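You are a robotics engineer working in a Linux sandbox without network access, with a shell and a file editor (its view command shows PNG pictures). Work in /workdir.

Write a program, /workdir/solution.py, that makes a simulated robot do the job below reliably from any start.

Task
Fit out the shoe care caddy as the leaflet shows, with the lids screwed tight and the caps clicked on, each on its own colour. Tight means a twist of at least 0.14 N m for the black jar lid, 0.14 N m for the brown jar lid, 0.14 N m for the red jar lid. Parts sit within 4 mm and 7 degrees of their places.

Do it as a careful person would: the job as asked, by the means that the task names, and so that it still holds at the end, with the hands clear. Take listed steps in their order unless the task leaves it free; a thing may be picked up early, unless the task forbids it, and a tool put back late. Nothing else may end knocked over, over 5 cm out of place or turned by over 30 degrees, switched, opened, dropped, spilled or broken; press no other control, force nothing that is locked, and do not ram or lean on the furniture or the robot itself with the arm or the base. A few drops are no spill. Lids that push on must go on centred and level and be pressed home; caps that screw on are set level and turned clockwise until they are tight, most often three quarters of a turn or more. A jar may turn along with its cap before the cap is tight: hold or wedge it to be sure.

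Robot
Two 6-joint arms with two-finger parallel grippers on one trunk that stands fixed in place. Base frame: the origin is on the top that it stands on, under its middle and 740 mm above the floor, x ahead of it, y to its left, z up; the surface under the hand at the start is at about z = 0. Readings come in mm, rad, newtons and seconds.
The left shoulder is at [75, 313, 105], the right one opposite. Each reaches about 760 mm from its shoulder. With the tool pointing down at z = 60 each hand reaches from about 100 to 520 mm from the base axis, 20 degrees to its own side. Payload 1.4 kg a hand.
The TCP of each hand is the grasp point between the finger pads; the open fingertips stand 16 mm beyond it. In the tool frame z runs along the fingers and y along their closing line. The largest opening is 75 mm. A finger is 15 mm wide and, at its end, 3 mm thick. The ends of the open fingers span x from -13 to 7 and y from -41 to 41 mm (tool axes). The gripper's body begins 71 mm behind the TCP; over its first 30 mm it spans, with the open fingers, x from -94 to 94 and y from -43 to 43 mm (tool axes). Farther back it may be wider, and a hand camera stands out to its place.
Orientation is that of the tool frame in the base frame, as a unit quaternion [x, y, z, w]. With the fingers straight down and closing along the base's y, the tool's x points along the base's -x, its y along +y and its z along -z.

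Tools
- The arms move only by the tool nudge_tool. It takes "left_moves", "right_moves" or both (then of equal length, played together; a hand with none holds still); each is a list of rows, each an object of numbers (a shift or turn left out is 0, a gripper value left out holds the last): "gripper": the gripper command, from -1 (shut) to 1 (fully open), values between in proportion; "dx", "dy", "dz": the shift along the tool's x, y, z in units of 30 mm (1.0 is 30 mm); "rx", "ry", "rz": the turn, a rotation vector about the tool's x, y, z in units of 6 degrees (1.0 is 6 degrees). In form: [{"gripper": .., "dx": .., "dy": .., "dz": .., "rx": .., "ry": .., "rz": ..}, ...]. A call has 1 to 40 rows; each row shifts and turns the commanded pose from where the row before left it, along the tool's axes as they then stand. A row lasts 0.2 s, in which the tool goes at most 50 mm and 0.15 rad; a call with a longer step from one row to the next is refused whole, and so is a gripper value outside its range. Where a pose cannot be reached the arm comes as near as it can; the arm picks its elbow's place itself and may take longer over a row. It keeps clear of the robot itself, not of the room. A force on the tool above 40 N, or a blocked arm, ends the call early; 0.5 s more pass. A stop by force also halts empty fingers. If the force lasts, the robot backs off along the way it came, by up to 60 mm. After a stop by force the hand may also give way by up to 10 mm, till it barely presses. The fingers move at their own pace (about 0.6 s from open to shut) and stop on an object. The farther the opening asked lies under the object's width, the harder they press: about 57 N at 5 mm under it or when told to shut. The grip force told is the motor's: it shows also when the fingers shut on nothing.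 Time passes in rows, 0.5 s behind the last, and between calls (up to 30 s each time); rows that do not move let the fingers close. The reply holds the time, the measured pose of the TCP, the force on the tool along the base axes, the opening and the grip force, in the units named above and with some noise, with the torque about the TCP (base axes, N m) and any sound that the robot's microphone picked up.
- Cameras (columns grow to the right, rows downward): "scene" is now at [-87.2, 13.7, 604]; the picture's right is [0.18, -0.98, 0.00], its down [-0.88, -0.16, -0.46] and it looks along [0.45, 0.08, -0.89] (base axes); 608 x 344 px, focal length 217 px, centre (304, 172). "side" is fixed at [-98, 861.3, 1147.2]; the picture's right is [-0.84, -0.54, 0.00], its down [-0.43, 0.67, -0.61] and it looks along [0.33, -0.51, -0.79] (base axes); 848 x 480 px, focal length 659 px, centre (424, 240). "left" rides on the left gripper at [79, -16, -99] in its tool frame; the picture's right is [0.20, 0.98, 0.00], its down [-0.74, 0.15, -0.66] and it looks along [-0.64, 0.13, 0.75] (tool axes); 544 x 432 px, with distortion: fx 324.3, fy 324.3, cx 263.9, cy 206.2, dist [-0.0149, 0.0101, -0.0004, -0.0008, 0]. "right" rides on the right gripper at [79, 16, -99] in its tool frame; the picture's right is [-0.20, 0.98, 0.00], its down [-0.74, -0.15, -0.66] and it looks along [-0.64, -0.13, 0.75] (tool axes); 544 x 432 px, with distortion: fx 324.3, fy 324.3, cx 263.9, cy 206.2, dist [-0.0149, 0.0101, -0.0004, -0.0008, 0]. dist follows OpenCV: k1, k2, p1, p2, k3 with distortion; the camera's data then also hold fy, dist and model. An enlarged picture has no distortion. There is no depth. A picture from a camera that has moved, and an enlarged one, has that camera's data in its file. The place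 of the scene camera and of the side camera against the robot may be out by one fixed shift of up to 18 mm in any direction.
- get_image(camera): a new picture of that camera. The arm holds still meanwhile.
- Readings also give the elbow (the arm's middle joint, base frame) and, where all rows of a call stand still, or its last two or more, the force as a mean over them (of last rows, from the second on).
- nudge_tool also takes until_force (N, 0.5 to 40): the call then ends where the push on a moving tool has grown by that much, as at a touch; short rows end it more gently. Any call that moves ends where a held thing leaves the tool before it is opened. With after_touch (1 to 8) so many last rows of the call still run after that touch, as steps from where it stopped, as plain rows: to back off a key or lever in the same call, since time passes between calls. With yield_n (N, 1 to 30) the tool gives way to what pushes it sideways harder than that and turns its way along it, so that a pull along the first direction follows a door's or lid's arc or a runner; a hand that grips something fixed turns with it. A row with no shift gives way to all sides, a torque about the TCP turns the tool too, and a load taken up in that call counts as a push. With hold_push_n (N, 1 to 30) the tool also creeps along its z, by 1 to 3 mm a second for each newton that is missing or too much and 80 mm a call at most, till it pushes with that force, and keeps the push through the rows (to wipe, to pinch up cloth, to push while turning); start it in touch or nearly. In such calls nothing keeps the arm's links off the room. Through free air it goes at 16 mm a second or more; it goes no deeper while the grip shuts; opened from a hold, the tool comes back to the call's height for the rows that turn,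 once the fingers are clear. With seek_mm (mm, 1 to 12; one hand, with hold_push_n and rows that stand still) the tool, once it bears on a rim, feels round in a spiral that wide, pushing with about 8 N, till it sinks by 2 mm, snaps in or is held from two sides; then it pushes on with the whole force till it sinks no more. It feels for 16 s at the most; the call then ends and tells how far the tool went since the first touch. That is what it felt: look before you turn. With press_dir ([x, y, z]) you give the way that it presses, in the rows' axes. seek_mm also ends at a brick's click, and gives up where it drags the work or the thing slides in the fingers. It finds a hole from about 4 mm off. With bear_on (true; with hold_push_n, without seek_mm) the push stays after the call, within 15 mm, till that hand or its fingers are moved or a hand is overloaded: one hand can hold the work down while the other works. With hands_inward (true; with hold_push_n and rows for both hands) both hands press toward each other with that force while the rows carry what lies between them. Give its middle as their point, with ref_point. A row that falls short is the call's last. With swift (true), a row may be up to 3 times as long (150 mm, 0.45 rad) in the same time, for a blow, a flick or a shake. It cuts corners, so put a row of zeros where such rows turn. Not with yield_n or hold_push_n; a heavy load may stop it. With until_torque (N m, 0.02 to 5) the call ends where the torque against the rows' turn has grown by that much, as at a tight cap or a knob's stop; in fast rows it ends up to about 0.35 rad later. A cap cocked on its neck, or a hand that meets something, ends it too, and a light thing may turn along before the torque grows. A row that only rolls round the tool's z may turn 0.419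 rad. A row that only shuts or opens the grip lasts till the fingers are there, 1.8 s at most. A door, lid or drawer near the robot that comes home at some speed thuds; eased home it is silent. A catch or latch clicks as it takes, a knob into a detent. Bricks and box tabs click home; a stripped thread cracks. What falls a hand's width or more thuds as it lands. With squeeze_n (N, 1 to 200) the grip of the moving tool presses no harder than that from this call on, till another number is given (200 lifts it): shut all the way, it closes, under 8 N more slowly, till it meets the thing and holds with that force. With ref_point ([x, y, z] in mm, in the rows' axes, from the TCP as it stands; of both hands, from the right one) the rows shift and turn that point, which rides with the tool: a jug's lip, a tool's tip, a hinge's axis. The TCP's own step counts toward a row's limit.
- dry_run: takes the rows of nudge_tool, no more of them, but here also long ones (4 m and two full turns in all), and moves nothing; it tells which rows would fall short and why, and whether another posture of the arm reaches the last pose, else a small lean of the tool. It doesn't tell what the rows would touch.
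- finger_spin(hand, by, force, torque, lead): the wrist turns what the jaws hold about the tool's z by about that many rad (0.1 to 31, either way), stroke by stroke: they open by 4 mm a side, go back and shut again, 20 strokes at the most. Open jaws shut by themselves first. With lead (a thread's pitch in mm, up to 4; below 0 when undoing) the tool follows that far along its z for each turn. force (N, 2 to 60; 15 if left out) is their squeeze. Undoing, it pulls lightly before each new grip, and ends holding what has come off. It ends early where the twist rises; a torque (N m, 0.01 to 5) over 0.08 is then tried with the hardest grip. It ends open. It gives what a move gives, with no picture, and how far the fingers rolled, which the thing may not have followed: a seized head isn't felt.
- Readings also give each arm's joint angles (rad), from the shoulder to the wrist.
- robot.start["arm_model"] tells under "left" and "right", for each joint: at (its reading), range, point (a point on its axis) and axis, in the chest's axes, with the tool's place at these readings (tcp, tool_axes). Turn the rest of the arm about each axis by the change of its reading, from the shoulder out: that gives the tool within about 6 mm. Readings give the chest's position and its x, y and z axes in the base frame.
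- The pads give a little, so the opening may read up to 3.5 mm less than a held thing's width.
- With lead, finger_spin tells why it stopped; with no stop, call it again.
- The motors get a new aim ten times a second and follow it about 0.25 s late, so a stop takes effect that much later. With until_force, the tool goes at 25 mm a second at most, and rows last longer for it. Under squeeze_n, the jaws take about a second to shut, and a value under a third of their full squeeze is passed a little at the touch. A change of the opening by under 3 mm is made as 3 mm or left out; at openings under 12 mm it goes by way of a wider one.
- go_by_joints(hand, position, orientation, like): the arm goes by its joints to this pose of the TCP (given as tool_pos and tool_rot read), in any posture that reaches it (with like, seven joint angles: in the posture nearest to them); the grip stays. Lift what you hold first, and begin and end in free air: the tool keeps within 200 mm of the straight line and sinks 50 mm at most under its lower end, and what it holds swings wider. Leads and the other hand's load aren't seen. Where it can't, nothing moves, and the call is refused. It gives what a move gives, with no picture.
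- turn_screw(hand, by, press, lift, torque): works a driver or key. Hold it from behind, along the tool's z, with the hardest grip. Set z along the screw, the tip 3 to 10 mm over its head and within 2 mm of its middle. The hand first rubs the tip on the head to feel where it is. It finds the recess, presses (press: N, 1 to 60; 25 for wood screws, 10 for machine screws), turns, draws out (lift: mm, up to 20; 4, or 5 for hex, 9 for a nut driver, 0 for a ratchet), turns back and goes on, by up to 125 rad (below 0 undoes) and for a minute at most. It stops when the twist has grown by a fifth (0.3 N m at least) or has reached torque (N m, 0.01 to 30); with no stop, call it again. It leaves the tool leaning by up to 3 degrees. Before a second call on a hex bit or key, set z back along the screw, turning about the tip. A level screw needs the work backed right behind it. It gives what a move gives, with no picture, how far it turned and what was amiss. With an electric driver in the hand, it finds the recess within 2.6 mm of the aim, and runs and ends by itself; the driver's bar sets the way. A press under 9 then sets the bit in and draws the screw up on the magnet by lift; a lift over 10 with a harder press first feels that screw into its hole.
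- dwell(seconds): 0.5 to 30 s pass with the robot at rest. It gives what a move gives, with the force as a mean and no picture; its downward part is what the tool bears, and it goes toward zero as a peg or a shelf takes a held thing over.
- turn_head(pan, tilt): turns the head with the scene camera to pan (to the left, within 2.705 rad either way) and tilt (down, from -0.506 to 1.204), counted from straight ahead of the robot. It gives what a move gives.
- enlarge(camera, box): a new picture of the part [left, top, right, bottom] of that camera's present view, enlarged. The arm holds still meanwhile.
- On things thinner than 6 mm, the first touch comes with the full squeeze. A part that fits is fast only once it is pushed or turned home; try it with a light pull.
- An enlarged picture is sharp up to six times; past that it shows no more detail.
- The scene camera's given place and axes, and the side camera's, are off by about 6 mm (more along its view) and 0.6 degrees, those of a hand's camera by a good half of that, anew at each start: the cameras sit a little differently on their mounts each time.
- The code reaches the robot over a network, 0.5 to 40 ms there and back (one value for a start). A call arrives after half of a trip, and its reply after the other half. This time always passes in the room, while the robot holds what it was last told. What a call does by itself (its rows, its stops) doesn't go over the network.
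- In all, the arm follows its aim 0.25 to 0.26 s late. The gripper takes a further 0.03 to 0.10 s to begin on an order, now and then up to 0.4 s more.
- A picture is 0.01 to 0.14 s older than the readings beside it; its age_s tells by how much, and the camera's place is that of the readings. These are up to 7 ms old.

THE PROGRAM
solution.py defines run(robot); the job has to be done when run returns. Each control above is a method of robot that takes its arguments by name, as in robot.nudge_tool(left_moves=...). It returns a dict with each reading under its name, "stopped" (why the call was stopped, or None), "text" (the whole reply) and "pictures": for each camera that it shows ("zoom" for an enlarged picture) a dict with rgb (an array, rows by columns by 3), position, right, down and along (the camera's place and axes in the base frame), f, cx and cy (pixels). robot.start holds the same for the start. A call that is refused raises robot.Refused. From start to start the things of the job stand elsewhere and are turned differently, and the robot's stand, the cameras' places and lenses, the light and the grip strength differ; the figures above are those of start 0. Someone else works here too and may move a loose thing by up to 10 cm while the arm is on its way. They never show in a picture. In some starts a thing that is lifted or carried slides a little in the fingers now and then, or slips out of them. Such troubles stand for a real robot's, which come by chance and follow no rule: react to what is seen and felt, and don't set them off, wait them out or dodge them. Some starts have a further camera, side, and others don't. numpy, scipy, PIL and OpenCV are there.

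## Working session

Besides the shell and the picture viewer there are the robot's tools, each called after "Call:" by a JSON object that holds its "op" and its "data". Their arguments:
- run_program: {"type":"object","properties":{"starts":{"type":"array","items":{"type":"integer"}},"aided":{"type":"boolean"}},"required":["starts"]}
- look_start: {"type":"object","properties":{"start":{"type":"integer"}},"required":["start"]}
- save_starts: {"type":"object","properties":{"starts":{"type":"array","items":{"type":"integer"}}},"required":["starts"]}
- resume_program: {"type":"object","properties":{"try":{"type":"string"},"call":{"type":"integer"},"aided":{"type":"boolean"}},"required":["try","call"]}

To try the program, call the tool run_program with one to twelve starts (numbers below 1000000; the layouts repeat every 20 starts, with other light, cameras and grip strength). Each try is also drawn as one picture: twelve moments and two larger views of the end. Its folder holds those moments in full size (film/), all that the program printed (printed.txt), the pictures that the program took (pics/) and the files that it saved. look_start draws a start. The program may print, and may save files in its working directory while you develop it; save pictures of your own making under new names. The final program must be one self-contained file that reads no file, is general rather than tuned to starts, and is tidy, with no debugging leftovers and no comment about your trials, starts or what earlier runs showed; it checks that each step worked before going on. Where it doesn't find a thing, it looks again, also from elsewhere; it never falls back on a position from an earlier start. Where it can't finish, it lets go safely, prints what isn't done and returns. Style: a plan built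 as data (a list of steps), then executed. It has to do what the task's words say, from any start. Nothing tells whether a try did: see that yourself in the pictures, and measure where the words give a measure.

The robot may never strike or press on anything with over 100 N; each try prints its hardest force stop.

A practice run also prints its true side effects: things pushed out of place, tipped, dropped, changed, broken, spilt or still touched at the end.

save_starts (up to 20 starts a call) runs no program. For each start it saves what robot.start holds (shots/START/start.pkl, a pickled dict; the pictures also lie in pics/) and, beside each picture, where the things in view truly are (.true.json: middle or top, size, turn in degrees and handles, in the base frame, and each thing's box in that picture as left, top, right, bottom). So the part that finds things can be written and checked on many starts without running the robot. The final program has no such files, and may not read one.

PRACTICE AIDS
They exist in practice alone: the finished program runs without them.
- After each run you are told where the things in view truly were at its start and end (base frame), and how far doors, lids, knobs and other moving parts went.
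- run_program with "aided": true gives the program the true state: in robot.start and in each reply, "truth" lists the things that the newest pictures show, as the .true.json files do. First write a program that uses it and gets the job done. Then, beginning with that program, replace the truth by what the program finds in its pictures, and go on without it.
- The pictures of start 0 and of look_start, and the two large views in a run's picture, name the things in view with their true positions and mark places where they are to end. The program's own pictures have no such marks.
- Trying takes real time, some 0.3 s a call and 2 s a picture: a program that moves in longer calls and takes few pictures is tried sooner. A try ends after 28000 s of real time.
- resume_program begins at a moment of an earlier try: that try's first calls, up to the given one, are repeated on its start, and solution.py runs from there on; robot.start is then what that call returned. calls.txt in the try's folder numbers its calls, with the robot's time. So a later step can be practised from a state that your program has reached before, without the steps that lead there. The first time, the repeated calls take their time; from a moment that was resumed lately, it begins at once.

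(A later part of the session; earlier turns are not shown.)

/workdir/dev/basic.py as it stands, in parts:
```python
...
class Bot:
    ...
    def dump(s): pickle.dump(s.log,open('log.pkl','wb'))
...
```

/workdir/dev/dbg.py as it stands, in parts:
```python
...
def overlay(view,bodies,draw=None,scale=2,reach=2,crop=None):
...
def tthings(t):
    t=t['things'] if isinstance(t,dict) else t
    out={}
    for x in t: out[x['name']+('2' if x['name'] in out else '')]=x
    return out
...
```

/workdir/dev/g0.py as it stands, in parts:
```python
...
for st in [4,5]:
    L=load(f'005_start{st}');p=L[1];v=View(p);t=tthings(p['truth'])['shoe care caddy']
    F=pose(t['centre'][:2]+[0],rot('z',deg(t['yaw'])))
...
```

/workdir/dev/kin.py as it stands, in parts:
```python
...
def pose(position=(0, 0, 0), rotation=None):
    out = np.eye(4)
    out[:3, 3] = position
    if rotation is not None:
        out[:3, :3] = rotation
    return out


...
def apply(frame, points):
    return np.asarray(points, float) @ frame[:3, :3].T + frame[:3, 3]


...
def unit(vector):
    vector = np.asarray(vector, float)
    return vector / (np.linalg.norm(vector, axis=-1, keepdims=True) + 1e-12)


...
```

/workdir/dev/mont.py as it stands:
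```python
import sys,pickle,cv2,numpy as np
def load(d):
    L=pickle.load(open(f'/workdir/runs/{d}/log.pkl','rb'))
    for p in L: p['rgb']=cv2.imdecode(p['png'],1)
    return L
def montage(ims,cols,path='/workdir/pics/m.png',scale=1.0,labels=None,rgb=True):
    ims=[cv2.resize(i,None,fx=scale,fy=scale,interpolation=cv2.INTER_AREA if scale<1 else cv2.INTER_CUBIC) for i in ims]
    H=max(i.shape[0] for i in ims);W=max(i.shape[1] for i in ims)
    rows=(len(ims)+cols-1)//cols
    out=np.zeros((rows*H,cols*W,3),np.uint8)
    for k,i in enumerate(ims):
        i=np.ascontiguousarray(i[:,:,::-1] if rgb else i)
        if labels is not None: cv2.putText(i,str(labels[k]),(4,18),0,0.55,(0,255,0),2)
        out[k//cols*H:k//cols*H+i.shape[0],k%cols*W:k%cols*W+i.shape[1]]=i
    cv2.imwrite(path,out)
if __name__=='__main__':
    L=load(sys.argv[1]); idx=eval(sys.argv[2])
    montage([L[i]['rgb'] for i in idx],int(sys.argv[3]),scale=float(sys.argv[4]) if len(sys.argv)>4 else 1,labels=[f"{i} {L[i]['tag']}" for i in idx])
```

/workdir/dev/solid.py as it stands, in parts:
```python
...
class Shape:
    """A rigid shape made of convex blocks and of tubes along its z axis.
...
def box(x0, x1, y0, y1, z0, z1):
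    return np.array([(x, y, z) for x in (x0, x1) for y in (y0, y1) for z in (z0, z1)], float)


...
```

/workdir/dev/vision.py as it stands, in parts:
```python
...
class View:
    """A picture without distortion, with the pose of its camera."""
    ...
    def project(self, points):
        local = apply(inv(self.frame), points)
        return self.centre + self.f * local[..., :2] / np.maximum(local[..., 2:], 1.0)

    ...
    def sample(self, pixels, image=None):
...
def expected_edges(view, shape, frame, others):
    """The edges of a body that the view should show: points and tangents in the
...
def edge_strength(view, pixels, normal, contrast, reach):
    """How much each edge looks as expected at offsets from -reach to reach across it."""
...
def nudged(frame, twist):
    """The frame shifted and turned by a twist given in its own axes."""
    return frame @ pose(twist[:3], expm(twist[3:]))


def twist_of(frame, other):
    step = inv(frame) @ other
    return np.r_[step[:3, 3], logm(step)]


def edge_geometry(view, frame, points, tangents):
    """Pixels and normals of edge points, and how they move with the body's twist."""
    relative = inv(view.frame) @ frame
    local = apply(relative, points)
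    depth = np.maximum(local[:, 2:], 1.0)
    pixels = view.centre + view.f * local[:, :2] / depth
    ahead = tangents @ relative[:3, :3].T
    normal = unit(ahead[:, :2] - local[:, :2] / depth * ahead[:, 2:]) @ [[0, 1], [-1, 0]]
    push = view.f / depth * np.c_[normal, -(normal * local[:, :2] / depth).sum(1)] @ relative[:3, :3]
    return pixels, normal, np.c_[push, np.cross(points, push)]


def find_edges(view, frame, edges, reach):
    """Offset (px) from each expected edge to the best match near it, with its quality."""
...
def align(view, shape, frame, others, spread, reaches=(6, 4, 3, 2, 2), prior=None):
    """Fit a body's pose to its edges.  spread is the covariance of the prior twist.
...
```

View /workdir/pics/m.png

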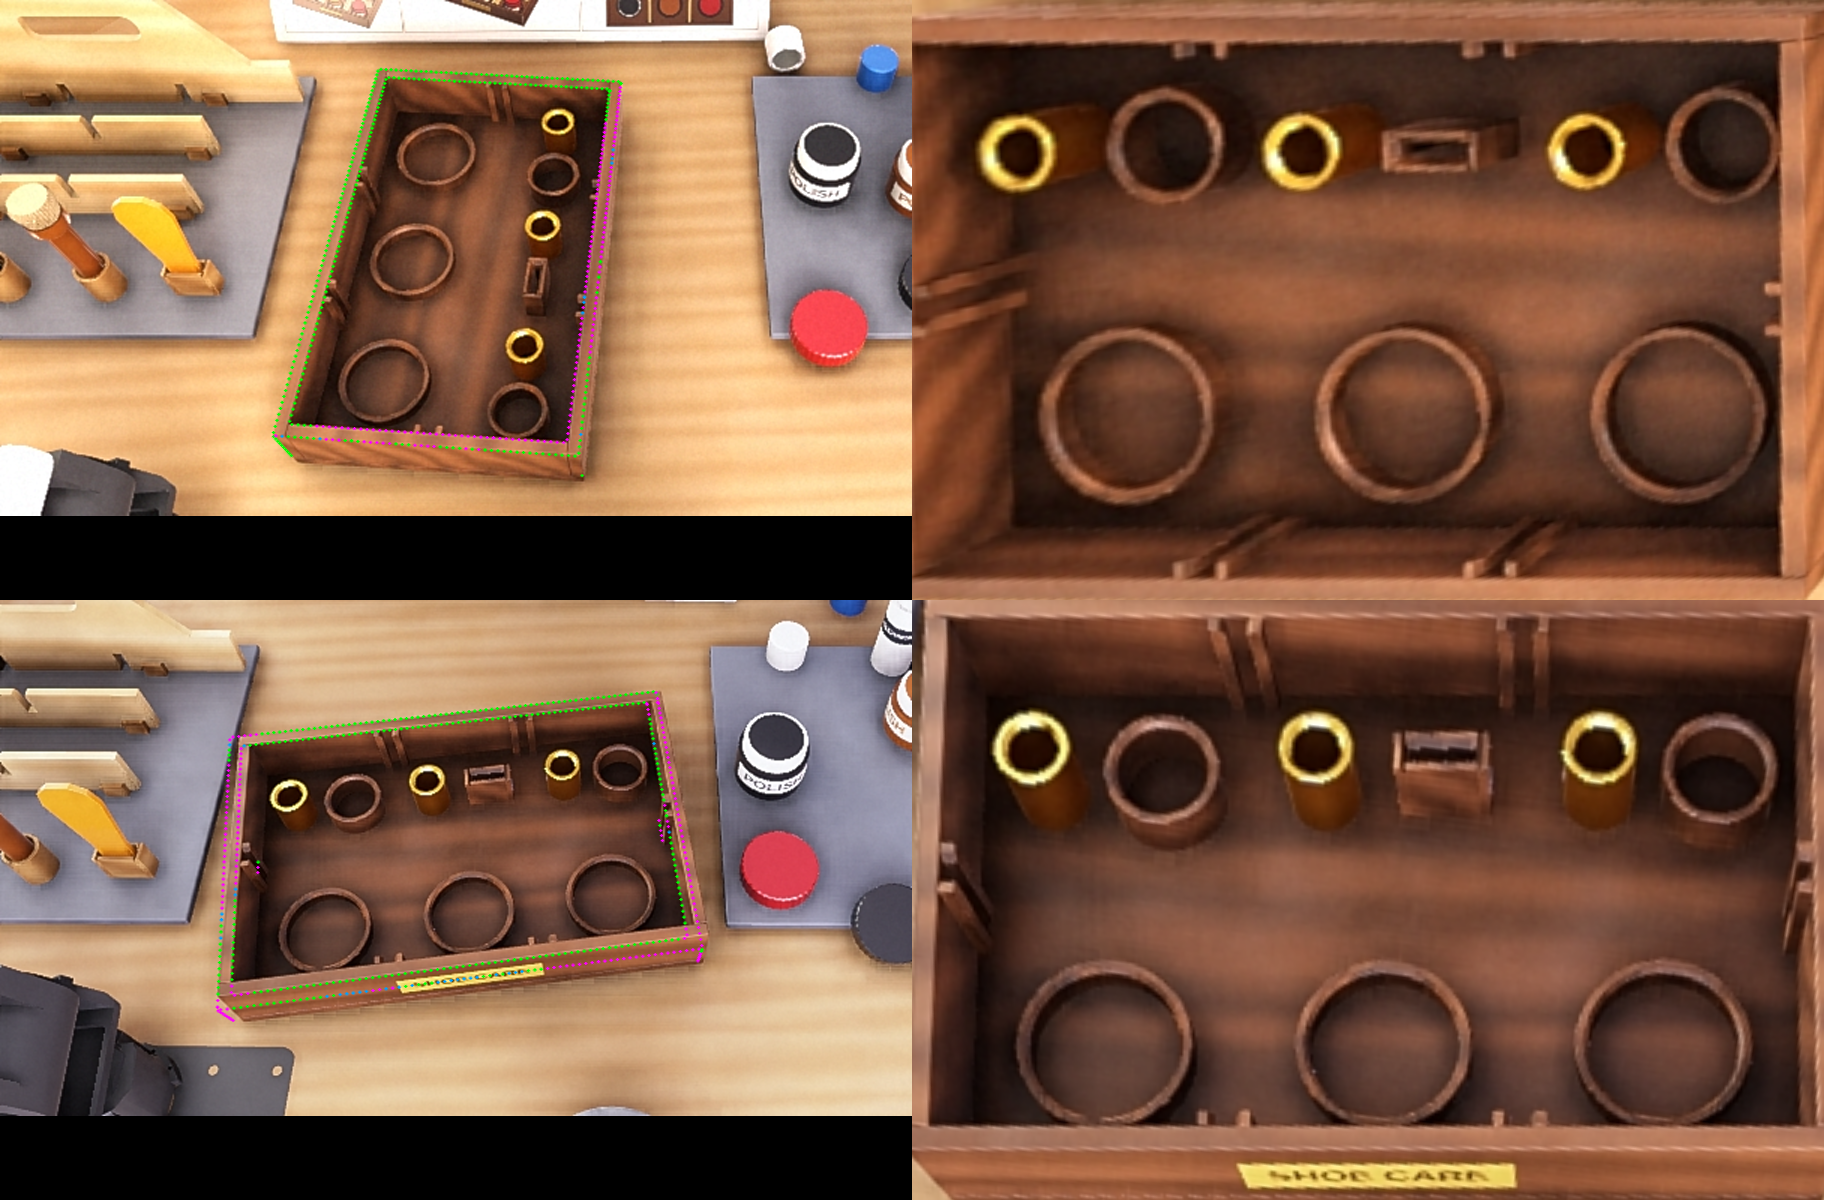

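```bash
cd /workdir; cat >> dev/vision.py <<'E'


def slide(view, frame, edges, spread, count):
    """The best few poses among those that shift the body's image, within the prior."""
    points, tangents, left, right = (e[::max(1, len(edges[0]) // 300)] for e in edges)
    pixels, normal, _ = edge_geometry(view, frame, points, tangents)
    motion = np.array([(view.project(apply(nudged(frame, 1e-3 * e), points)) - pixels).mean(0) * 1e3
                       for e in np.eye(6)]).T
    cover = motion @ spread @ motion.T
    radius = min(3.0 * np.sqrt(np.linalg.eigvalsh(cover)[-1]), 110.0)
    pitch = max(1.5, radius / 22)
    line = np.arange(-int(radius / pitch) - 1, int(radius / pitch) + 2) * pitch
    shifts = np.stack(np.meshgrid(line, line), -1)
    image = cv2.GaussianBlur(view.soft, (0, 0), 0.45 * pitch)
    spots = (pixels + shifts[:, :, None]).astype(np.float32)
    half = (0.8 * pitch * normal).astype(np.float32)
    change = view.sample(spots + half, image) - view.sample(spots - half, image)
    match = np.maximum((change * unit(right - left).astype(np.float32)).sum(-1), 0)
    match *= (match / (np.linalg.norm(change, axis=-1) + 1e-3)) ** 2
    score = np.tanh(match / (4 + 0.25 * np.linalg.norm(right - left, axis=1))).mean(-1)
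    score -= 0.004 * np.einsum("abi,ij,abj->ab", shifts, np.linalg.inv(cover + np.eye(2)), shifts)
    peaks = np.argwhere(score >= cv2.dilate(score, np.ones((3, 3))))
    peaks = sorted(map(tuple, peaks), key=lambda p: -score[p])[:count]
    gain = spread @ motion.T @ np.linalg.inv(cover + 1e-6 * np.eye(2))
    return [nudged(frame, gain @ shifts[p]) for p in peaks]


def shake(view, frame, edges, spread, reach):
    """The pose nearby that puts most expected edges on real ones, by random search."""
    points, tangents, left, right = (e[::max(1, len(edges[0]) // 400)] for e in edges)
    pixels, normal, jacobian = edge_geometry(view, frame, points, tangents)
    offsets, match = edge_strength(view, pixels, normal, right - left, reach)
    match = np.tanh(match / (4 + 0.25 * np.linalg.norm(right - left, axis=1)[:, None])).astype(np.float32)
    stiffness = np.linalg.inv(spread)
    cover = np.linalg.inv(stiffness + jacobian.T @ jacobian / len(points) / (0.25 * reach) ** 2)
    mean, random = np.zeros(6), np.random.default_rng(0)
    for blur in (3.0, 2.5, 2.0, 1.5, 1.0, 1.0):
        table = np.pad(cv2.GaussianBlur(match, (15, 1), blur), ((0, 0), (1, 1)))
        twists = mean + random.standard_normal((400, 6)) @ np.linalg.cholesky(cover).T
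        column = np.clip(np.rint((twists @ jacobian.T - offsets[0]) * 2) + 1, 0, len(offsets) + 1)
        score = table[np.arange(len(points)), column.astype(int)].mean(1)
        score -= 0.002 * np.einsum("ki,ij,kj->k", twists, stiffness, twists)
        best = twists[np.argsort(-score)[:30]]
        mean, cover = best.mean(0), 0.75 * np.cov(best.T) + 0.2 * cover
    return nudged(frame, mean)


def search(view, shape, frame, others, spread, tries=3):
    """Like align, for a body that may be far from where it is expected."""
    edges = expected_edges(view, shape, frame, others)
    best = frame, np.zeros((6, 6)), 0.0, 0
    if len(edges[0]) < 8:
        return best
    for start in slide(view, frame, edges, spread, tries):
        result = align(view, shape, shake(view, start, edges, spread, 10), others, spread, (4, 3, 2, 2), frame)
        if result[2] > best[2]:
            best = result
        if best[2] > 0.8:
            break
    return best
E
cat > dev/g1.py <<'E'
from dbg import *
import time,json
TOP=(140,88,64);SIDEC=(95,58,42);FLO=(92,56,42)
W=(TOP,SIDEC)
G=dict(wall=8,jx=95,jy=-45,jro=30,jri=26,jz=16,sx=-20,sp=95,sy=48,sro=12.5,sri=8,sz=38,bx=20,by=48,bro=19,bri=16,bz=24,
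 hx=20,hy=48,hlo=15.5,hli=12,hwo=7,hwi=3.5,hz=34,rx=47.5,ri=4,ro=8,rd=5,rz=46,ei=4,eo=8,ed=5,ey=0,L=150,Wd=95)
def caddy(g):
    globals().update(g); w=wall
    B=[(box(-L,L,-Wd,w-Wd,0,50),W),(box(-L,L,Wd-w,Wd,0,50),W),(box(-L,w-L,w-Wd,Wd-w,0,50),W),(box(L-w,L,w-Wd,Wd-w,0,50),W),(box(w-L,L-w,w-Wd,Wd-w,0,6),(FLO,FLO))]
    for s in (-1,1):
        B+=[(box(hx-hlo,hx+hlo,hy+s*hwi,hy+s*hwo,6,hz),W),(box(hx+s*hli,hx+s*hlo,hy-hwi,hy+hwi,6,hz),W)]
        for t in (-1,1):
            B.append((box(s*(L-w),s*(L-w-ed),ey+t*ei,ey+t*eo,6,rz),W))
            for u in (-1,1): B.append((box(u*rx+t*ri,u*rx+t*ro,s*(Wd-w),s*(Wd-w-rd),6,rz),W))
    T=[(k*jx,jy,jri,jro,6,jz,W) for k in (-1,0,1)]+[(k*sp+sx,sy,sri,sro,6,sz,((235,200,85),(110,62,18))) for k in (-1,0,1)]+[(k*sp+bx,by,bri,bro,6,bz,W) for k in (-1,1)]
    return Shape(B,T,step=3)
if __name__=='__main__':
  S=caddy(G); data=[]; ims=[]
  for st in [0,1,2,3,4,5,7,8,9,10]:
    L_=load(f'005_start{st}')
    for p in L_:
        if p['tag'] not in('caddy','cz'): continue
        v=View(p);t=tthings(p['truth'])['shoe care caddy']
        F=pose(t['centre'][:2]+[0],rot('z',deg(t['yaw'])));t0=time.time()
        F2,inf,sh,n=search(v,S,F,[],np.diag([15,15,15,.015,.015,.015])**2)
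        print(st,p['tag'],twist_of(F,F2)*[1,1,1,57,57,57],round(sh,2),n,round(time.time()-t0,2))
        data.append((f'005_start{st}',L_.index(p) if 0 else [i for i,x in enumerate(L_) if x is p][0],F2,sh))
  for st in [0,1,4]:
    L_=load(f'004_start{st}')
    t=tthings(L_[1]['truth'])['shoe care caddy'];F=pose(t['centre'][:2]+[0],rot('z',deg(t['yaw'])))
    for i,p in enumerate(L_):
        if p['tag']!='cal': continue
        v=View(p)
        # prior: camera twist
        A=inv(F)@v.frame; Ad=np.zeros((6,6)); Ad[:3,:3]=Ad[3:,3:]=A[:3,:3]; x=A[:3,3]; Ad[:3,3:]=np.array([[0,-x[2],x[1]],[x[2],0,-x[0]],[-x[1],x[0],0]])@A[:3,:3]
        t0=time.time()
        F2,inf,sh,n=search(v,S,F,[],Ad@np.diag([6,6,6,.04,.04,.04])**2@Ad.T,tries=6)
        print(st,i,p['cam'],twist_of(v.frame,F@inv(F2)@v.frame)*[1,1,1,57,57,57],round(sh,2),n,round(time.time()-t0,2))
        data.append((f'004_start{st}',i,F2,sh))
  pickle.dump(data,open('g1.pkl','wb'))
E
cd dev; time python3 g1.py
```

```text
0 caddy [  0.53  -0.96 -14.69  -0.06  -1.58   0.1 ] 0.57 1364 0.67
0 cz [  0.68  -0.24 -12.64  -0.09  -0.81  -0.47] 0.41 1241 0.57
0 cz [  0.47  -3.12 -16.94  -0.71  -1.33  -0.07] 0.47 1105 0.53
1 caddy [ 4.2  -6.39  2.86  0.02 -0.08  0.53] 0.82 1495 0.32
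1 cz [ 4.27 -5.97  4.8   0.28  0.17  0.53] 0.61 890 0.47
1 cz [ 3.81 -6.48  3.11 -0.14 -0.81  0.54] 0.65 917 0.45
2 caddy [  0.17 -20.49  -3.7   -0.86   0.02   0.16] 0.87 1460 0.23
2 cz [  0.06 -20.    -2.35  -0.59  -0.25   0.19] 0.64 863 0.43
2 cz [  0.56 -20.53  -3.79  -0.86   0.36   0.03] 0.76 992 0.49
3 caddy [ 8.86  4.11 -9.36  0.73 -0.03  0.12] 0.56 1491 0.65
3 cz [ 8.93  4.75 -6.96  1.09  0.49 -0.14] 0.4 927 0.47
3 cz [  7.17   3.8  -11.28   0.42  -0.31   0.26] 0.45 932 0.45
4 caddy [-7.19  8.89 -8.64 -0.05  0.43  0.09] 0.81 1422 0.49
4 cz [-6.83  9.76 -5.81  0.38  1.   -0.05] 0.44 934 0.48
4 cz [ -8.48   8.77 -10.    -0.14   0.03   0.2 ] 0.45 989 0.5
5 caddy [ 5.3  10.37 -4.92  0.46  0.01 -0.42] 0.77 1442 0.65
5 cz [ 5.59 10.87 -3.    1.27 -0.06 -0.48] 0.78 738 0.43
5 cz [ 5.51  9.44 -3.38 -0.32 -0.15 -0.44] 0.61 1045 0.49
7 caddy [-11.27   5.4  -13.66   0.17   0.59  -0.27] 0.64 1496 0.63
7 cz [-10.24   4.46 -11.41  -0.57   1.13  -0.17] 0.52 925 0.52
7 cz [-11.23   5.3  -13.51   0.04   0.35  -0.39] 0.6 1019 0.5
8 caddy [ 16.58   0.78 -10.22   0.08  -0.32  -0.47] 0.61 1476 0.66
8 cz [16.25 -0.49 -9.13 -0.23 -0.33 -0.69] 0.45 908 0.48
8 cz [ 18.46   0.44 -11.56   0.18  -0.03  -0.46] 0.49 1033 0.49
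9 caddy [-12.54  -2.62 -10.75   1.07   0.13  -0.54] 0.61 1480 0.65
9 cz [-13.23  -3.43 -10.32   0.41   0.85  -0.38] 0.48 923 0.51
9 cz [-12.25  -3.16 -10.24   0.72  -0.93  -0.56] 0.51 1048 0.49
10 caddy [ 4.76  9.69 -2.69 -0.25 -0.45  0.64] 0.82 1469 0.32
10 cz [ 5.97 10.04 -2.62  0.26 -1.13  0.65] 0.7 892 0.47
10 cz [ 5.42  9.77 -2.83 -0.06  0.36  0.43] 0.66 943 0.48
0 7 left [-0.31  3.19  4.17  1.14  2.56  1.29] 0.57 1373 1.06
0 8 left [ 2.08 -3.48 -2.54  2.07  1.08 -0.67] 0.6 1370 1.0
0 9 left [ 6.04  3.72 -0.06  2.81  1.25 -0.14] 0.46 910 0.83
0 10 left [-0.52 -1.7  -7.1   2.32  0.65 -1.98] 0.57 958 0.84
0 11 left [-0.85  5.17  2.55  1.46  2.65  0.41] 0.51 1235 0.96
0 12 left [-6.34  1.01  6.62 -0.28  2.58  1.69] 0.52 784 0.75
0 13 left [-0.27 -3.29 -1.91  2.07  1.34 -0.85] 0.48 1038 0.85
0 16 right [ 6.83 -5.5  -0.18  0.33 -1.69 -1.73] 0.22 1240 0.9
0 17 right [ 1.02 -7.2   3.77  2.91 -2.83 -1.34] 0.23 1225 0.96
0 18 right [ 1.34  0.76 -2.54  4.11 -1.44 -3.43] 0.21 1489 1.04
0 19 right [  3.52 -10.08  -0.04   3.15  -0.38  -3.53] 0.23 1273 0.86
0 20 right [  4.94 -11.78  -8.16   1.87  -3.57  -4.31] 0.22 1374 0.93
0 21 right [ 1.22 -7.89 -3.21  3.14 -4.49 -2.97] 0.36 607 0.66
0 22 right [-5.26 -2.3   2.49  4.49  0.68 -3.6 ] 0.29 1196 0.93
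1 7 left [ 0.53 -9.44  0.68 -1.2  -1.36 -1.59] 0.68 829 0.67
1 8 left [-9.34 -9.66  9.   -2.7   1.38  0.69] 0.68 1065 0.94
1 9 left [-6.89 -1.82  4.77 -0.62  1.37  1.81] 0.61 1037 0.81
1 10 left [-5.98 -5.44  8.45 -1.97  1.24  1.28] 0.63 1483 1.35
1 11 left [-0.66  5.68  6.93  1.64  1.35  1.27] 0.6 1532 1.05
1 12 left [ 4.56 -5.71  0.79 -0.53 -2.23 -1.63] 0.58 1078 0.81
1 13 left [-3.1  -8.87  1.74 -1.84 -0.67 -1.22] 0.75 680 0.69
1 16 right [ 0.33 -4.81 -2.13 -1.4   1.75 -5.64] 0.72 699 0.66
1 17 right [-0.57 -6.07  3.49 -1.18  1.73 -6.31] 0.67 954 0.52
1 18 right [-1.12  6.62 -2.07  2.59  1.15 -4.49] 0.44 1144 0.89
1 19 right [-0.8  -0.02 -4.26 -0.4   2.36 -3.87] 0.49 935 0.75
1 20 right [ 9.88  8.03  2.91  1.99 -0.79 -4.99] 0.35 929 0.54
1 21 right [-6.8   3.97 -0.78  2.64  2.61 -3.66] 0.65 1164 0.71
1 22 right [ 0.05 -5.18 -2.62 -1.7   2.09 -4.67] 0.62 754 0.69
4 7 left [ 7.51 -1.6   6.72  2.05  2.17  2.39] 0.72 888 0.64
4 8 left [4.8  1.42 2.85 2.82 2.11 1.13] 0.66 992 0.75
4 9 left [ 5.54 -4.44 -3.38  2.94 -0.79 -2.13] 0.52 1434 0.88
4 10 left [ 6.86  1.15 12.96  0.52  3.56  2.47] 0.57 1444 0.85
4 11 left [10.64 -1.65  2.36  3.11  2.08  1.39] 0.61 1186 0.66
4 12 left [ -0.88 -15.35  -6.88   1.24   0.01  -2.  ] 0.64 741 0.55
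4 13 left [ 3.95 -2.01 -1.25  1.95 -0.82 -2.95] 0.7 992 0.54
4 16 right [-4.72 -1.02 -0.03  1.65 -2.13 -0.83] 0.66 1355 0.76
4 17 right [-1.03 -0.5  -6.36  2.36 -0.46  2.05] 0.68 1396 0.75
4 18 right [-1.81  0.29 -4.96  2.37 -0.3   1.64] 0.68 1554 0.77
4 19 right [-6.53 -1.99  0.23  2.05 -1.84 -1.04] 0.61 1251 0.74
4 20 right [-4.41 -2.52 -2.12  2.81 -2.11  0.54] 0.58 1033 0.6
4 21 right [-3.53 -0.88  3.81  0.22 -2.31 -2.28] 0.65 904 0.53
4 22 right [-8.93 -2.6   4.23  0.93 -1.85 -1.09] 0.63 1312 0.78
real	0m51.221s
user	1m25.760s
sys	0m1.963s
```

```bash
cd /workdir/dev; export OMP_NUM_THREADS=1 OPENBLAS_NUM_THREADS=1; cat > bundle.py <<'E'
from dbg import *
from scipy.spatial import cKDTree
def bundle(make,G,free,data,iters=5,reaches=(4,3,2,2,2),sig=3.0,verbose=True):
    """data: list of [view,frame,others,spread,prior]"""
    G=dict(G)
    for it in range(iters):
        reach=reaches[min(it,len(reaches)-1)]
        S=make(G); SS=[make({**G,k:G[k]+1e-3}) for k in free]
        H=np.eye(len(free))/sig**2; g=np.zeros(len(free)); shs=[]
        for d in data:
            v,F,oth,spread,prior=d[:5]
            F,_,sh,n=align(v,S,F,oth,spread,(reach,reach),prior); d[1]=F; shs.append(sh)
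            e=expected_edges(v,S,F,oth)
            if len(e[0])<8: continue
            found,q,J=find_edges(v,F,e,reach)
            eye=apply(inv(F),v.frame[:3,3]); P0=S.edges(eye)[0]
            Jg=[]
            for s in SS:
                P1=s.edges(eye)[0]; j=cKDTree(P1).query(e[0])[1]; D=(P1[j]-e[0])/1e-3
                D[np.linalg.norm(D,axis=1)>20]=0
                Jg.append((J[:,:3]*D).sum(1))
            Jg=np.array(Jg).T; w=q/(1+(found/(0.5*reach))**2)**2
            A=J.T@(w[:,None]*J)+np.linalg.inv(spread)*0.25; B=J.T@(w[:,None]*Jg); Ai=np.linalg.inv(A)
            H+=Jg.T@(w[:,None]*Jg)-B.T@Ai@B; g+=Jg.T@(w*found)-B.T@Ai@(J.T@(w*found)+0.25*np.linalg.inv(spread)@twist_of(F,prior))
        step=np.linalg.solve(H,g)
        for k,s in zip(free,step): G[k]+=float(np.clip(s,-2,2))
        if verbose: print(it,'share',np.mean(shs).round(3),'step',np.abs(step).max().round(2))
    sd=np.sqrt(np.diag(np.linalg.inv(H)))
    print(', '.join(f'{k}={G[k]:.2f}'+(f'(±{s:.1f})' if s>0.2 else '') for k,s in zip(free,sd)))
    return G
E
cat > g2.py <<'E'
from bundle import *
from g1 import *
D=pickle.load(open('g1.pkl','rb'));cache={}
data=[]
for d,i,F,sh in D:
    if sh<0.44: continue
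    if d not in cache: cache[d]=load(d)
    data.append([View(cache[d][i]),F,[],np.diag([30,30,30,.1,.1,.1])**2,F])
G=bundle(caddy,G,[k for k in G if k not in('L',)],data,iters=7,reaches=(5,4,3,3,2))
S=caddy(G)
montage([overlay(d[0],[(S,d[1])],scale=1.6) for d in [data[12],data[-3],data[-9],data[-16]]],2)
L_=load('004_start0');montage([L_[i]['rgb'] for i in (16,18,9)],3,path='/workdir/pics/m2.png')
E
time python3 g2.py
```

```text
0 share 0.625 step 1.52
1 share 0.717 step 0.65
2 share 0.736 step 0.57
3 share 0.746 step 0.31
4 share 0.746 step 0.12
5 share 0.744 step 0.07
6 share 0.743 step 0.04
wall=7.68, jx=95.04, jy=-44.94, jro=29.80, jri=25.60, jz=17.56, sx=-22.00, sp=95.09, sy=49.12, sro=12.22, sri=8.21, sz=37.58, bx=19.00, by=49.03, bro=19.39, bri=15.54, bz=25.64, hx=20.03, hy=49.16, hlo=15.88, hli=13.54, hwo=6.65, hwi=4.31, hz=36.34, rx=47.44, ri=3.50, ro=7.75, rd=4.98, rz=48.68, ei=3.59, eo=8.25, ed=5.05, ey=-0.08, Wd=94.96
real	1m43.891s
user	1m38.006s
sys	0m5.923s
```

View /workdir/pics/m.png

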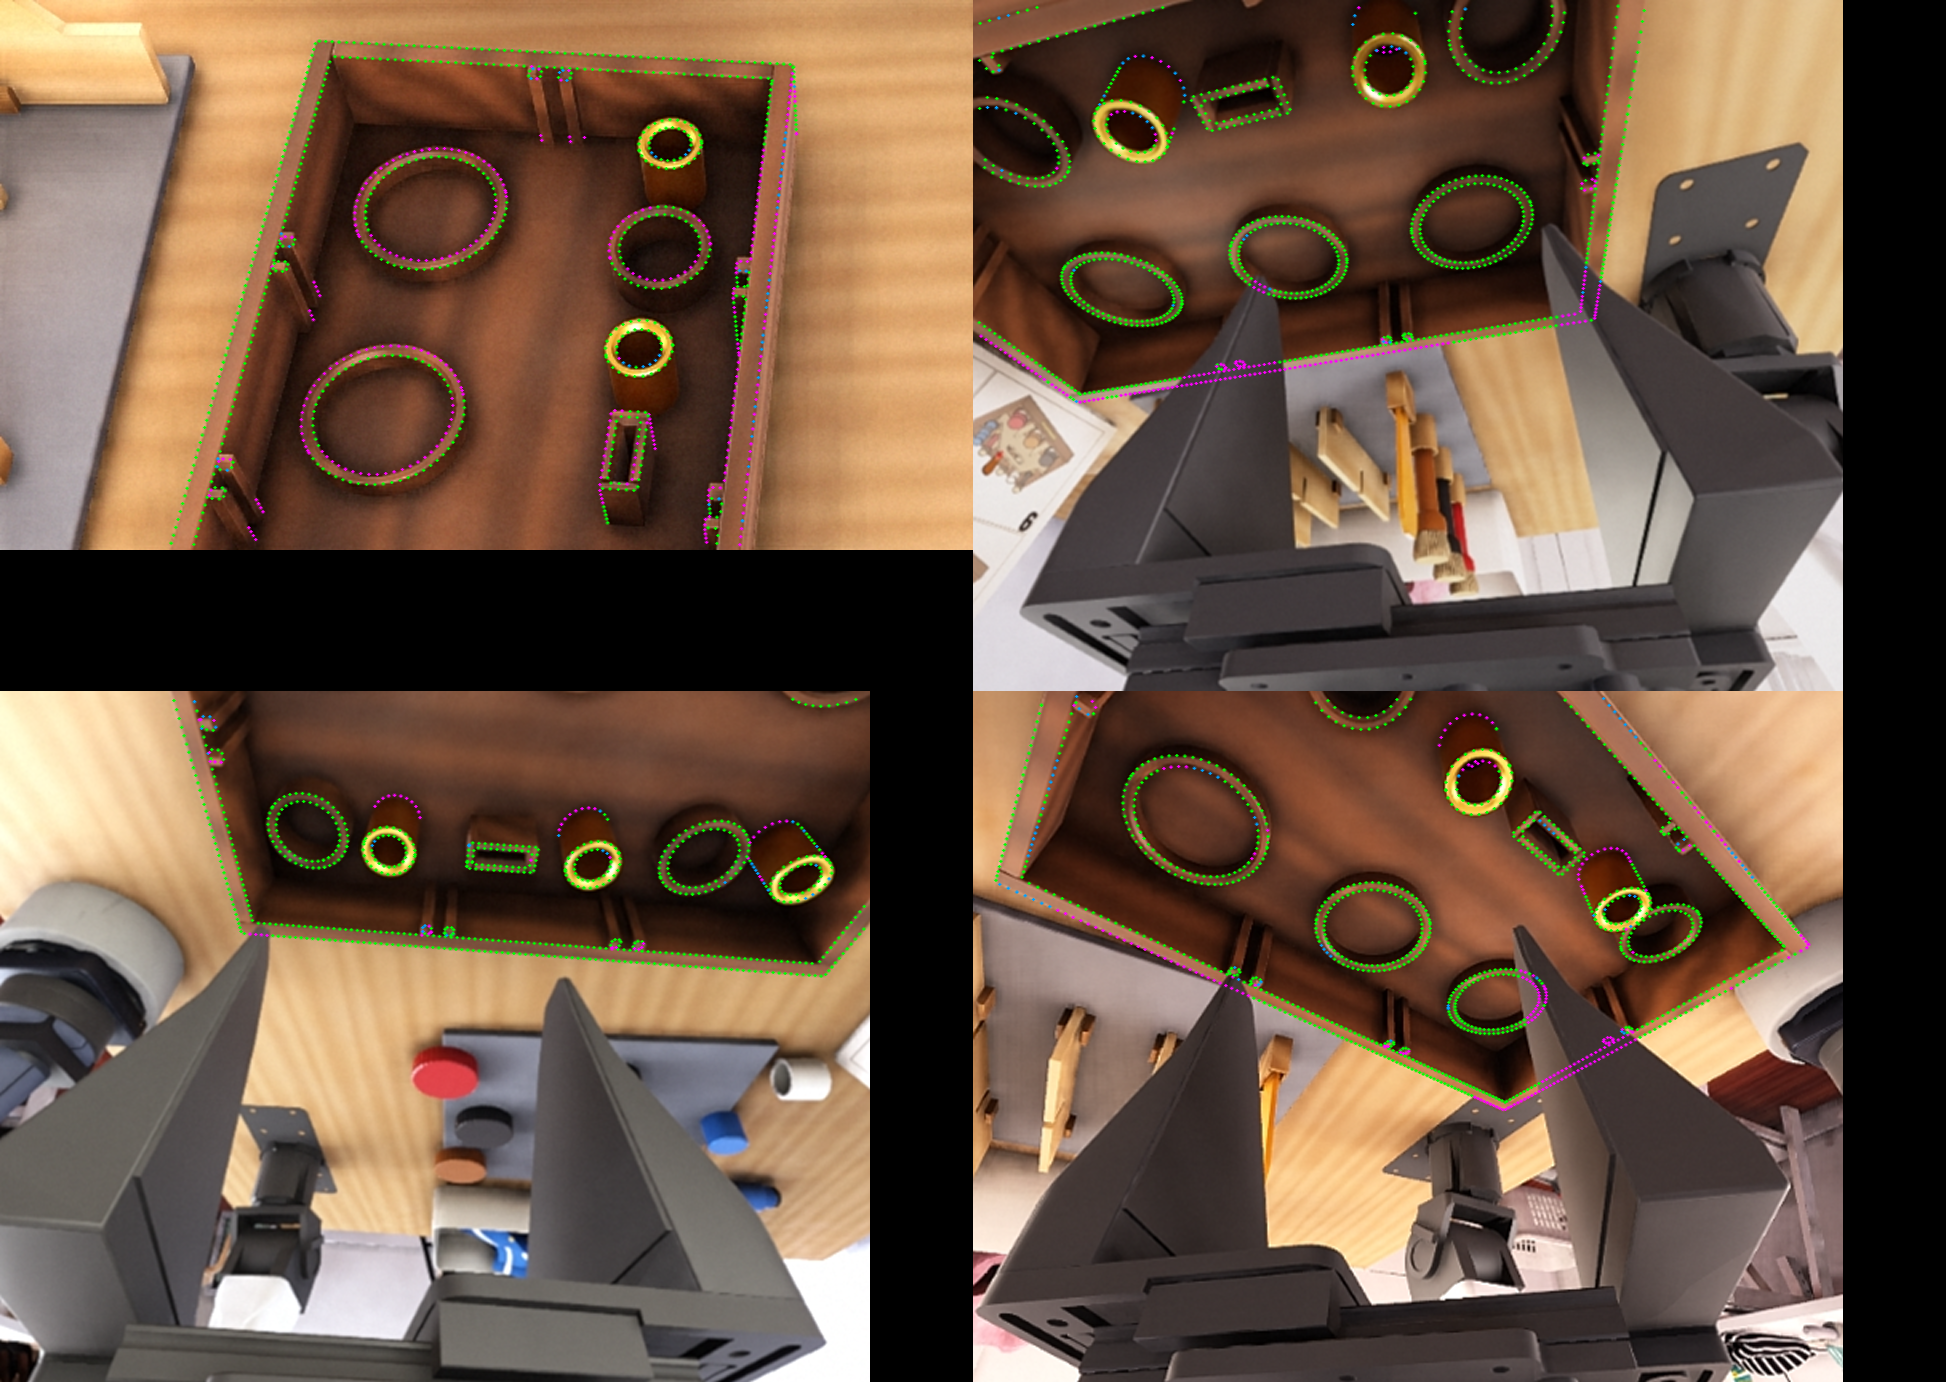

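View /workdir/pics/m2.png

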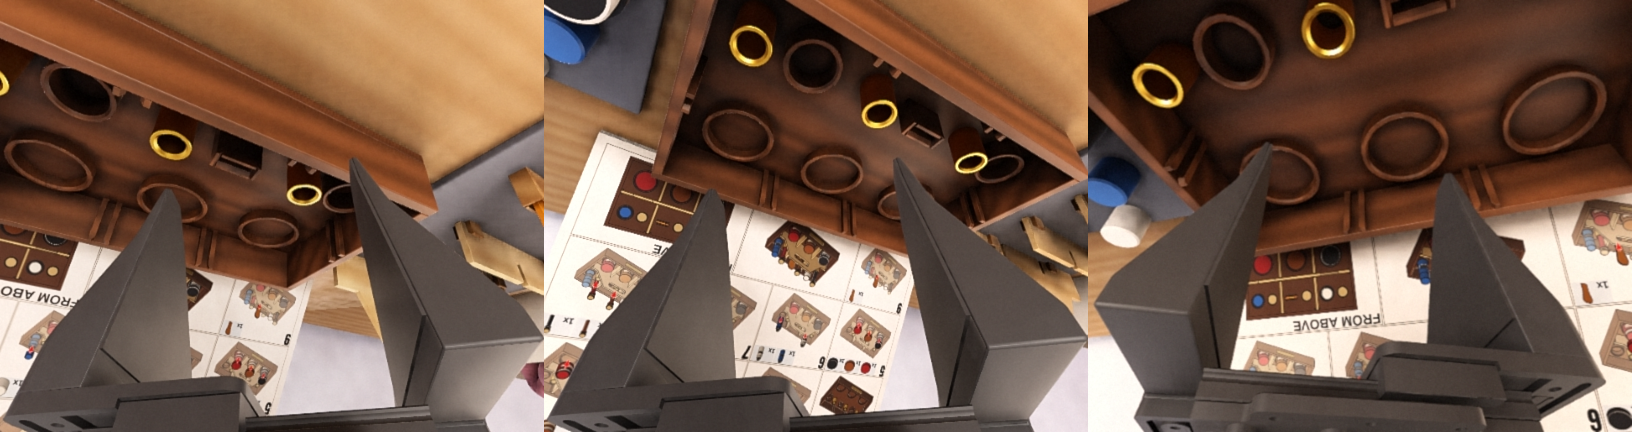

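```bash
cd /workdir/dev; export OMP_NUM_THREADS=1 OPENBLAS_NUM_THREADS=1; python3 - <<'E'
s=open('vision.py').read()
a=s.index('def slide(');b=s.index('def shake(')
s=s[:a]+'''def slide(view, frame, edges, spread, count):
    """The best few poses from a coarse scan that shifts and bends the body's image."""
    points, tangents, left, right = (e[::max(1, len(edges[0]) // 200)] for e in edges)
    pixels = view.project(apply(frame, points))
    flow = np.stack([view.project(apply(nudged(frame, 1e-3 * e), points)) - pixels for e in np.eye(6)], -1) * 1e3
    motion = flow.mean(0)
    cover = motion @ spread @ motion.T + np.eye(2)
    gain = spread @ motion.T @ np.linalg.inv(cover)
    root = np.linalg.cholesky(spread - gain @ motion @ spread + 1e-12 * np.eye(6))
    _, sizes, ways = np.linalg.svd((flow - motion).reshape(-1, 6) @ root / np.sqrt(len(points)), full_matrices=False)
    turns = min(3, int(sizes[0] / 2.5))
    radius = min(3.0 * np.sqrt(np.linalg.eigvalsh(cover)[-1]), 100.0)
    pitch = max(1.5, radius / 18)
    line = np.arange(-int(radius / pitch) - 1, int(radius / pitch) + 2) * pitch
    shifts = np.stack(np.meshgrid(line, line), -1)
    cost = 0.004 * np.einsum("abi,ij,abj->ab", shifts, np.linalg.inv(cover), shifts)
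    image = cv2.GaussianBlur(view.soft, (0, 0), 0.45 * pitch)
    contrast = (right - left).astype(np.float32)
    size = np.linalg.norm(contrast, axis=1)
    found = []
    for sigmas in np.linspace(-2.2, 2.2, 2 * turns + 1) * (turns > 0):
        bent = nudged(frame, sigmas * root @ ways[0])
        pixels, normal, _ = edge_geometry(view, bent, points, tangents)
        spots = (pixels + shifts[:, :, None]).astype(np.float32)
        half = (0.8 * pitch * normal).astype(np.float32)
        change = view.sample(spots + half, image) - view.sample(spots - half, image)
        match = np.maximum(np.einsum("abki,ki->abk", change, contrast / size[:, None]), 0)
        match *= match * match / (np.einsum("abki,abki->abk", change, change) + 1e-3)
        score = np.tanh(match / (4 + 0.25 * size)).mean(-1) - cost - 0.004 * sigmas ** 2
        found += [(score[a, b], bent, shifts[a, b])
                  for a, b in np.argwhere(score >= cv2.dilate(score, np.ones((3, 3))))]
    found.sort(key=lambda entry: -entry[0])
    return [nudged(bent, gain @ shift) for _, bent, shift in found[:count]]


'''+s[b:]
s=s.replace('''    for start in slide(view, frame, edges, spread, tries):
        result = align(view, shape, shake(view, start, edges, spread, 10), others, spread, (4, 3, 2, 2), frame)
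''','''    for start in slide(view, frame, edges, spread, tries):
        start = shake(view, start, edges, spread, 12)
        result = align(view, shape, start, others, spread, (5, 4, 3, 2, 2), frame)
''')
s=s.replace('''def edge_geometry(''','''def adjoint(frame):
    """Turns a twist in a frame's own axes into the same motion in its parent's axes."""
    out = np.kron(np.eye(2), frame[:3, :3])
    out[:3, 3:] = np.cross(frame[:3, 3], frame[:3, :3].T).T
    return out


def edge_geometry(''')
open('vision.py','w').write(s)
E
cat > g3.py <<'E'
from dbg import *
import g1,time
G=dict(g1.G); G.update(wall=7.7, jx=95, jy=-45, jro=29.8, jri=25.6, jz=17.6, sx=-22, sp=95, sy=49, sro=12.2, sri=8.2, sz=37.6, bx=19, by=49, bro=19.4, bri=15.5, bz=25.6, hx=20, hy=49, hlo=15.9, hli=13.5, hwo=6.65, hwi=4.3, hz=36.3, rx=47.5, ri=3.5, ro=7.8, rd=5, rz=48.7, ei=3.5, eo=8, ed=5, ey=0, Wd=95)
S=g1.caddy(G)
if __name__=='__main__':
  data=[]
  for st in [0,1,4]:
    L_=load(f'004_start{st}')
    t=tthings(L_[1]['truth'])['shoe care caddy'];F=pose(t['centre'][:2]+[0],rot('z',deg(t['yaw'])))
    for i,p in enumerate(L_):
        if p['tag']!='cal': continue
        v=View(p); Ad=adjoint(inv(F)@v.frame)
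        t0=time.time()
        F2,inf,sh,n=search(v,S,F,[],Ad@np.diag([7,7,7,.05,.05,.05])**2@Ad.T,tries=5)
        cam=F@inv(F2)@v.frame
        Ac=adjoint(inv(F)@cam); infc=Ac.T@inf@Ac
        print(st,i,p['cam'],twist_of(v.frame,cam)*[1,1,1,57,57,57],round(sh,2),n,round(time.time()-t0,2),np.sqrt(np.diag(np.linalg.inv(infc)))*[1,1,1,57,57,57])
        data.append(dict(st=st,i=i,hand=p['cam'],cam=cam,told=v.frame,read=p['read'],F=F,sh=sh,inf=infc))
  pickle.dump(data,open('g3.pkl','wb'))
E
time python3 g3.py
```

```text
0 7 left [-1.52  1.21  3.49  0.63  2.77  1.28] 0.69 1413 0.79 [0.22 0.2  0.07 0.04 0.04 0.03]
0 8 left [-3.72  0.48 -3.53  2.56  1.89 -0.22] 0.71 1395 0.8 [0.28 0.32 0.1  0.06 0.05 0.03]
0 9 left [ 0.42  1.88 -1.31  2.09  2.44  0.26] 0.66 921 0.86 [0.19 0.28 0.1  0.08 0.04 0.03]
0 10 left [-3.56  0.46 -6.02  2.66  1.06 -1.77] 0.73 974 0.78 [0.26 0.21 0.1  0.05 0.05 0.04]
0 11 left [-2.56  3.86  1.86  1.    3.01  0.33] 0.66 1257 1.0 [0.2  0.22 0.06 0.05 0.04 0.03]
0 12 left [-5.92  1.02  6.77 -0.39  2.61  1.5 ] 0.69 807 0.66 [0.24 0.21 0.1  0.06 0.05 0.04]
0 13 left [-2.99 -0.03 -3.33  2.46  1.81 -0.35] 0.69 1045 0.87 [0.16 0.2  0.08 0.05 0.04 0.03]
0 16 right [-19.02  -5.12   7.93   2.24   2.34  -9.05] 0.7 1287 1.11 [0.21 0.16 0.12 0.04 0.04 0.03]
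0 17 right [-15.75  -3.54   8.02   2.55   2.39  -8.75] 0.75 1229 0.99 [0.26 0.28 0.11 0.05 0.05 0.03]
0 18 right [-16.34  -1.83   6.49   3.16   2.49  -8.45] 0.68 1478 1.03 [0.2  0.25 0.11 0.05 0.04 0.03]
0 19 right [-19.45  -0.89   2.43   4.65   3.24  -6.7 ] 0.68 1231 0.93 [0.16 0.21 0.1  0.04 0.04 0.03]
0 20 right [-16.05  -5.81  12.08   0.2    2.25  -9.3 ] 0.74 1315 0.88 [0.2  0.17 0.1  0.04 0.04 0.03]
0 21 right [-13.75  -5.24   7.25   1.49   2.24  -9.13] 0.79 619 0.47 [0.53 0.72 0.32 0.17 0.11 0.05]
0 22 right [-18.47   0.24   0.87   5.22   3.65  -5.88] 0.74 1219 0.74 [0.25 0.25 0.12 0.05 0.05 0.04]
1 7 left [ 1.09 -6.85  1.56 -0.68 -1.43 -1.66] 0.8 816 0.46 [0.31 0.32 0.1  0.08 0.06 0.03]
1 8 left [-8.16 -7.81  9.2  -2.46  1.18  0.7 ] 0.77 1081 0.99 [0.28 0.19 0.12 0.04 0.06 0.04]
1 9 left [-6.2  -1.98  7.18 -0.78  1.41  1.69] 0.82 1054 0.34 [0.21 0.21 0.07 0.05 0.05 0.03]
1 10 left [-6.24 -3.84  7.28 -1.76  1.34  1.48] 0.74 1494 1.15 [0.23 0.32 0.12 0.05 0.04 0.04]
1 11 left [-0.9   5.68  6.68  1.62  1.38  1.27] 0.79 1562 1.16 [0.17 0.16 0.06 0.03 0.03 0.02]
1 12 left [ 0.08 -8.23  0.86 -1.11 -1.36 -1.56] 0.79 1096 0.99 [0.17 0.15 0.06 0.04 0.04 0.02]
1 13 left [-1.55 -9.49  1.82 -2.02 -1.04 -1.22] 0.81 690 0.32 [0.7  0.3  0.22 0.07 0.14 0.06]
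1 16 right [-1.63 -4.59  1.07 -1.36  2.05 -5.58] 0.85 709 0.31 [0.39 0.34 0.16 0.07 0.07 0.06]
1 17 right [-1.68 -5.19  3.95 -1.23  1.84 -5.98] 0.75 970 0.78 [0.27 0.22 0.16 0.05 0.05 0.05]
1 18 right [-3.48  1.02  0.51  1.53  1.57 -5.36] 0.8 1181 0.38 [0.19 0.15 0.07 0.03 0.04 0.02]
1 19 right [ 0.66 -4.42  2.33 -1.82  1.86 -4.81] 0.74 951 0.93 [0.33 0.19 0.1  0.05 0.08 0.05]
1 20 right [-2.69 -1.67  5.17  0.28  1.25 -6.07] 0.71 964 0.79 [0.23 0.24 0.09 0.06 0.05 0.03]
1 21 right [-7.29  2.98 -1.11  2.37  2.78 -3.81] 0.76 1191 0.76 [0.21 0.24 0.07 0.05 0.04 0.02]
1 22 right [-1.21 -5.6   2.2  -1.99  2.48 -4.67] 0.85 744 0.27 [0.28 0.23 0.11 0.06 0.07 0.03]
4 7 left [7.17 0.   7.57 2.2  2.18 2.42] 0.84 898 0.24 [0.37 0.29 0.17 0.06 0.06 0.06]
4 8 left [5.34 2.86 3.34 2.96 2.   1.2 ] 0.77 1009 0.72 [0.45 0.35 0.15 0.06 0.08 0.06]
4 9 left [ 5.7  -6.12 -3.06  2.58 -0.76 -2.15] 0.69 1465 1.01 [0.22 0.19 0.07 0.04 0.04 0.03]
4 10 left [ 7.18  3.47 11.54  0.85  3.38  2.21] 0.7 1440 1.21 [0.17 0.22 0.11 0.04 0.04 0.03]
4 11 left [11.84 -0.11  2.77  3.32  1.87  1.41] 0.79 1211 1.01 [0.19 0.15 0.09 0.04 0.04 0.03]
4 12 left [ 3.64 -8.09 -5.23  2.78 -0.57 -2.15] 0.87 753 0.28 [0.44 0.74 0.26 0.16 0.09 0.03]
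4 13 left [ 2.65 -3.26 -0.57  1.71 -0.46 -2.96] 0.89 1018 0.27 [0.49 0.39 0.18 0.07 0.08 0.04]
4 16 right [-5.73  1.12 -0.93  1.87 -2.04 -0.95] 0.78 1383 0.96 [0.22 0.3  0.12 0.05 0.04 0.03]
4 17 right [-2.1  -1.14 -7.1   2.19 -0.32  2.06] 0.84 1429 0.35 [0.26 0.17 0.09 0.03 0.04 0.02]
4 18 right [-2.25 -0.37 -5.28  2.22 -0.22  1.61] 0.79 1584 1.02 [0.34 0.17 0.08 0.03 0.05 0.02]
4 19 right [-7.15 -0.29 -0.22  2.27 -1.8  -1.08] 0.74 1272 0.84 [0.2  0.21 0.07 0.04 0.04 0.03]
4 20 right [-7.66 -1.19 -3.8   3.01 -1.48  0.54] 0.79 1045 0.85 [0.18 0.19 0.09 0.04 0.04 0.03]
4 21 right [-4.01 -0.02  4.88  0.34 -2.25 -2.03] 0.76 918 0.7 [0.2  0.24 0.15 0.05 0.04 0.05]
4 22 right [-5.59 -0.67  3.31  1.07 -2.39 -1.88] 0.72 1331 0.74 [0.26 0.23 0.08 0.04 0.05 0.04]
real	0m33.560s
user	0m33.795s
sys	0m1.879s
```

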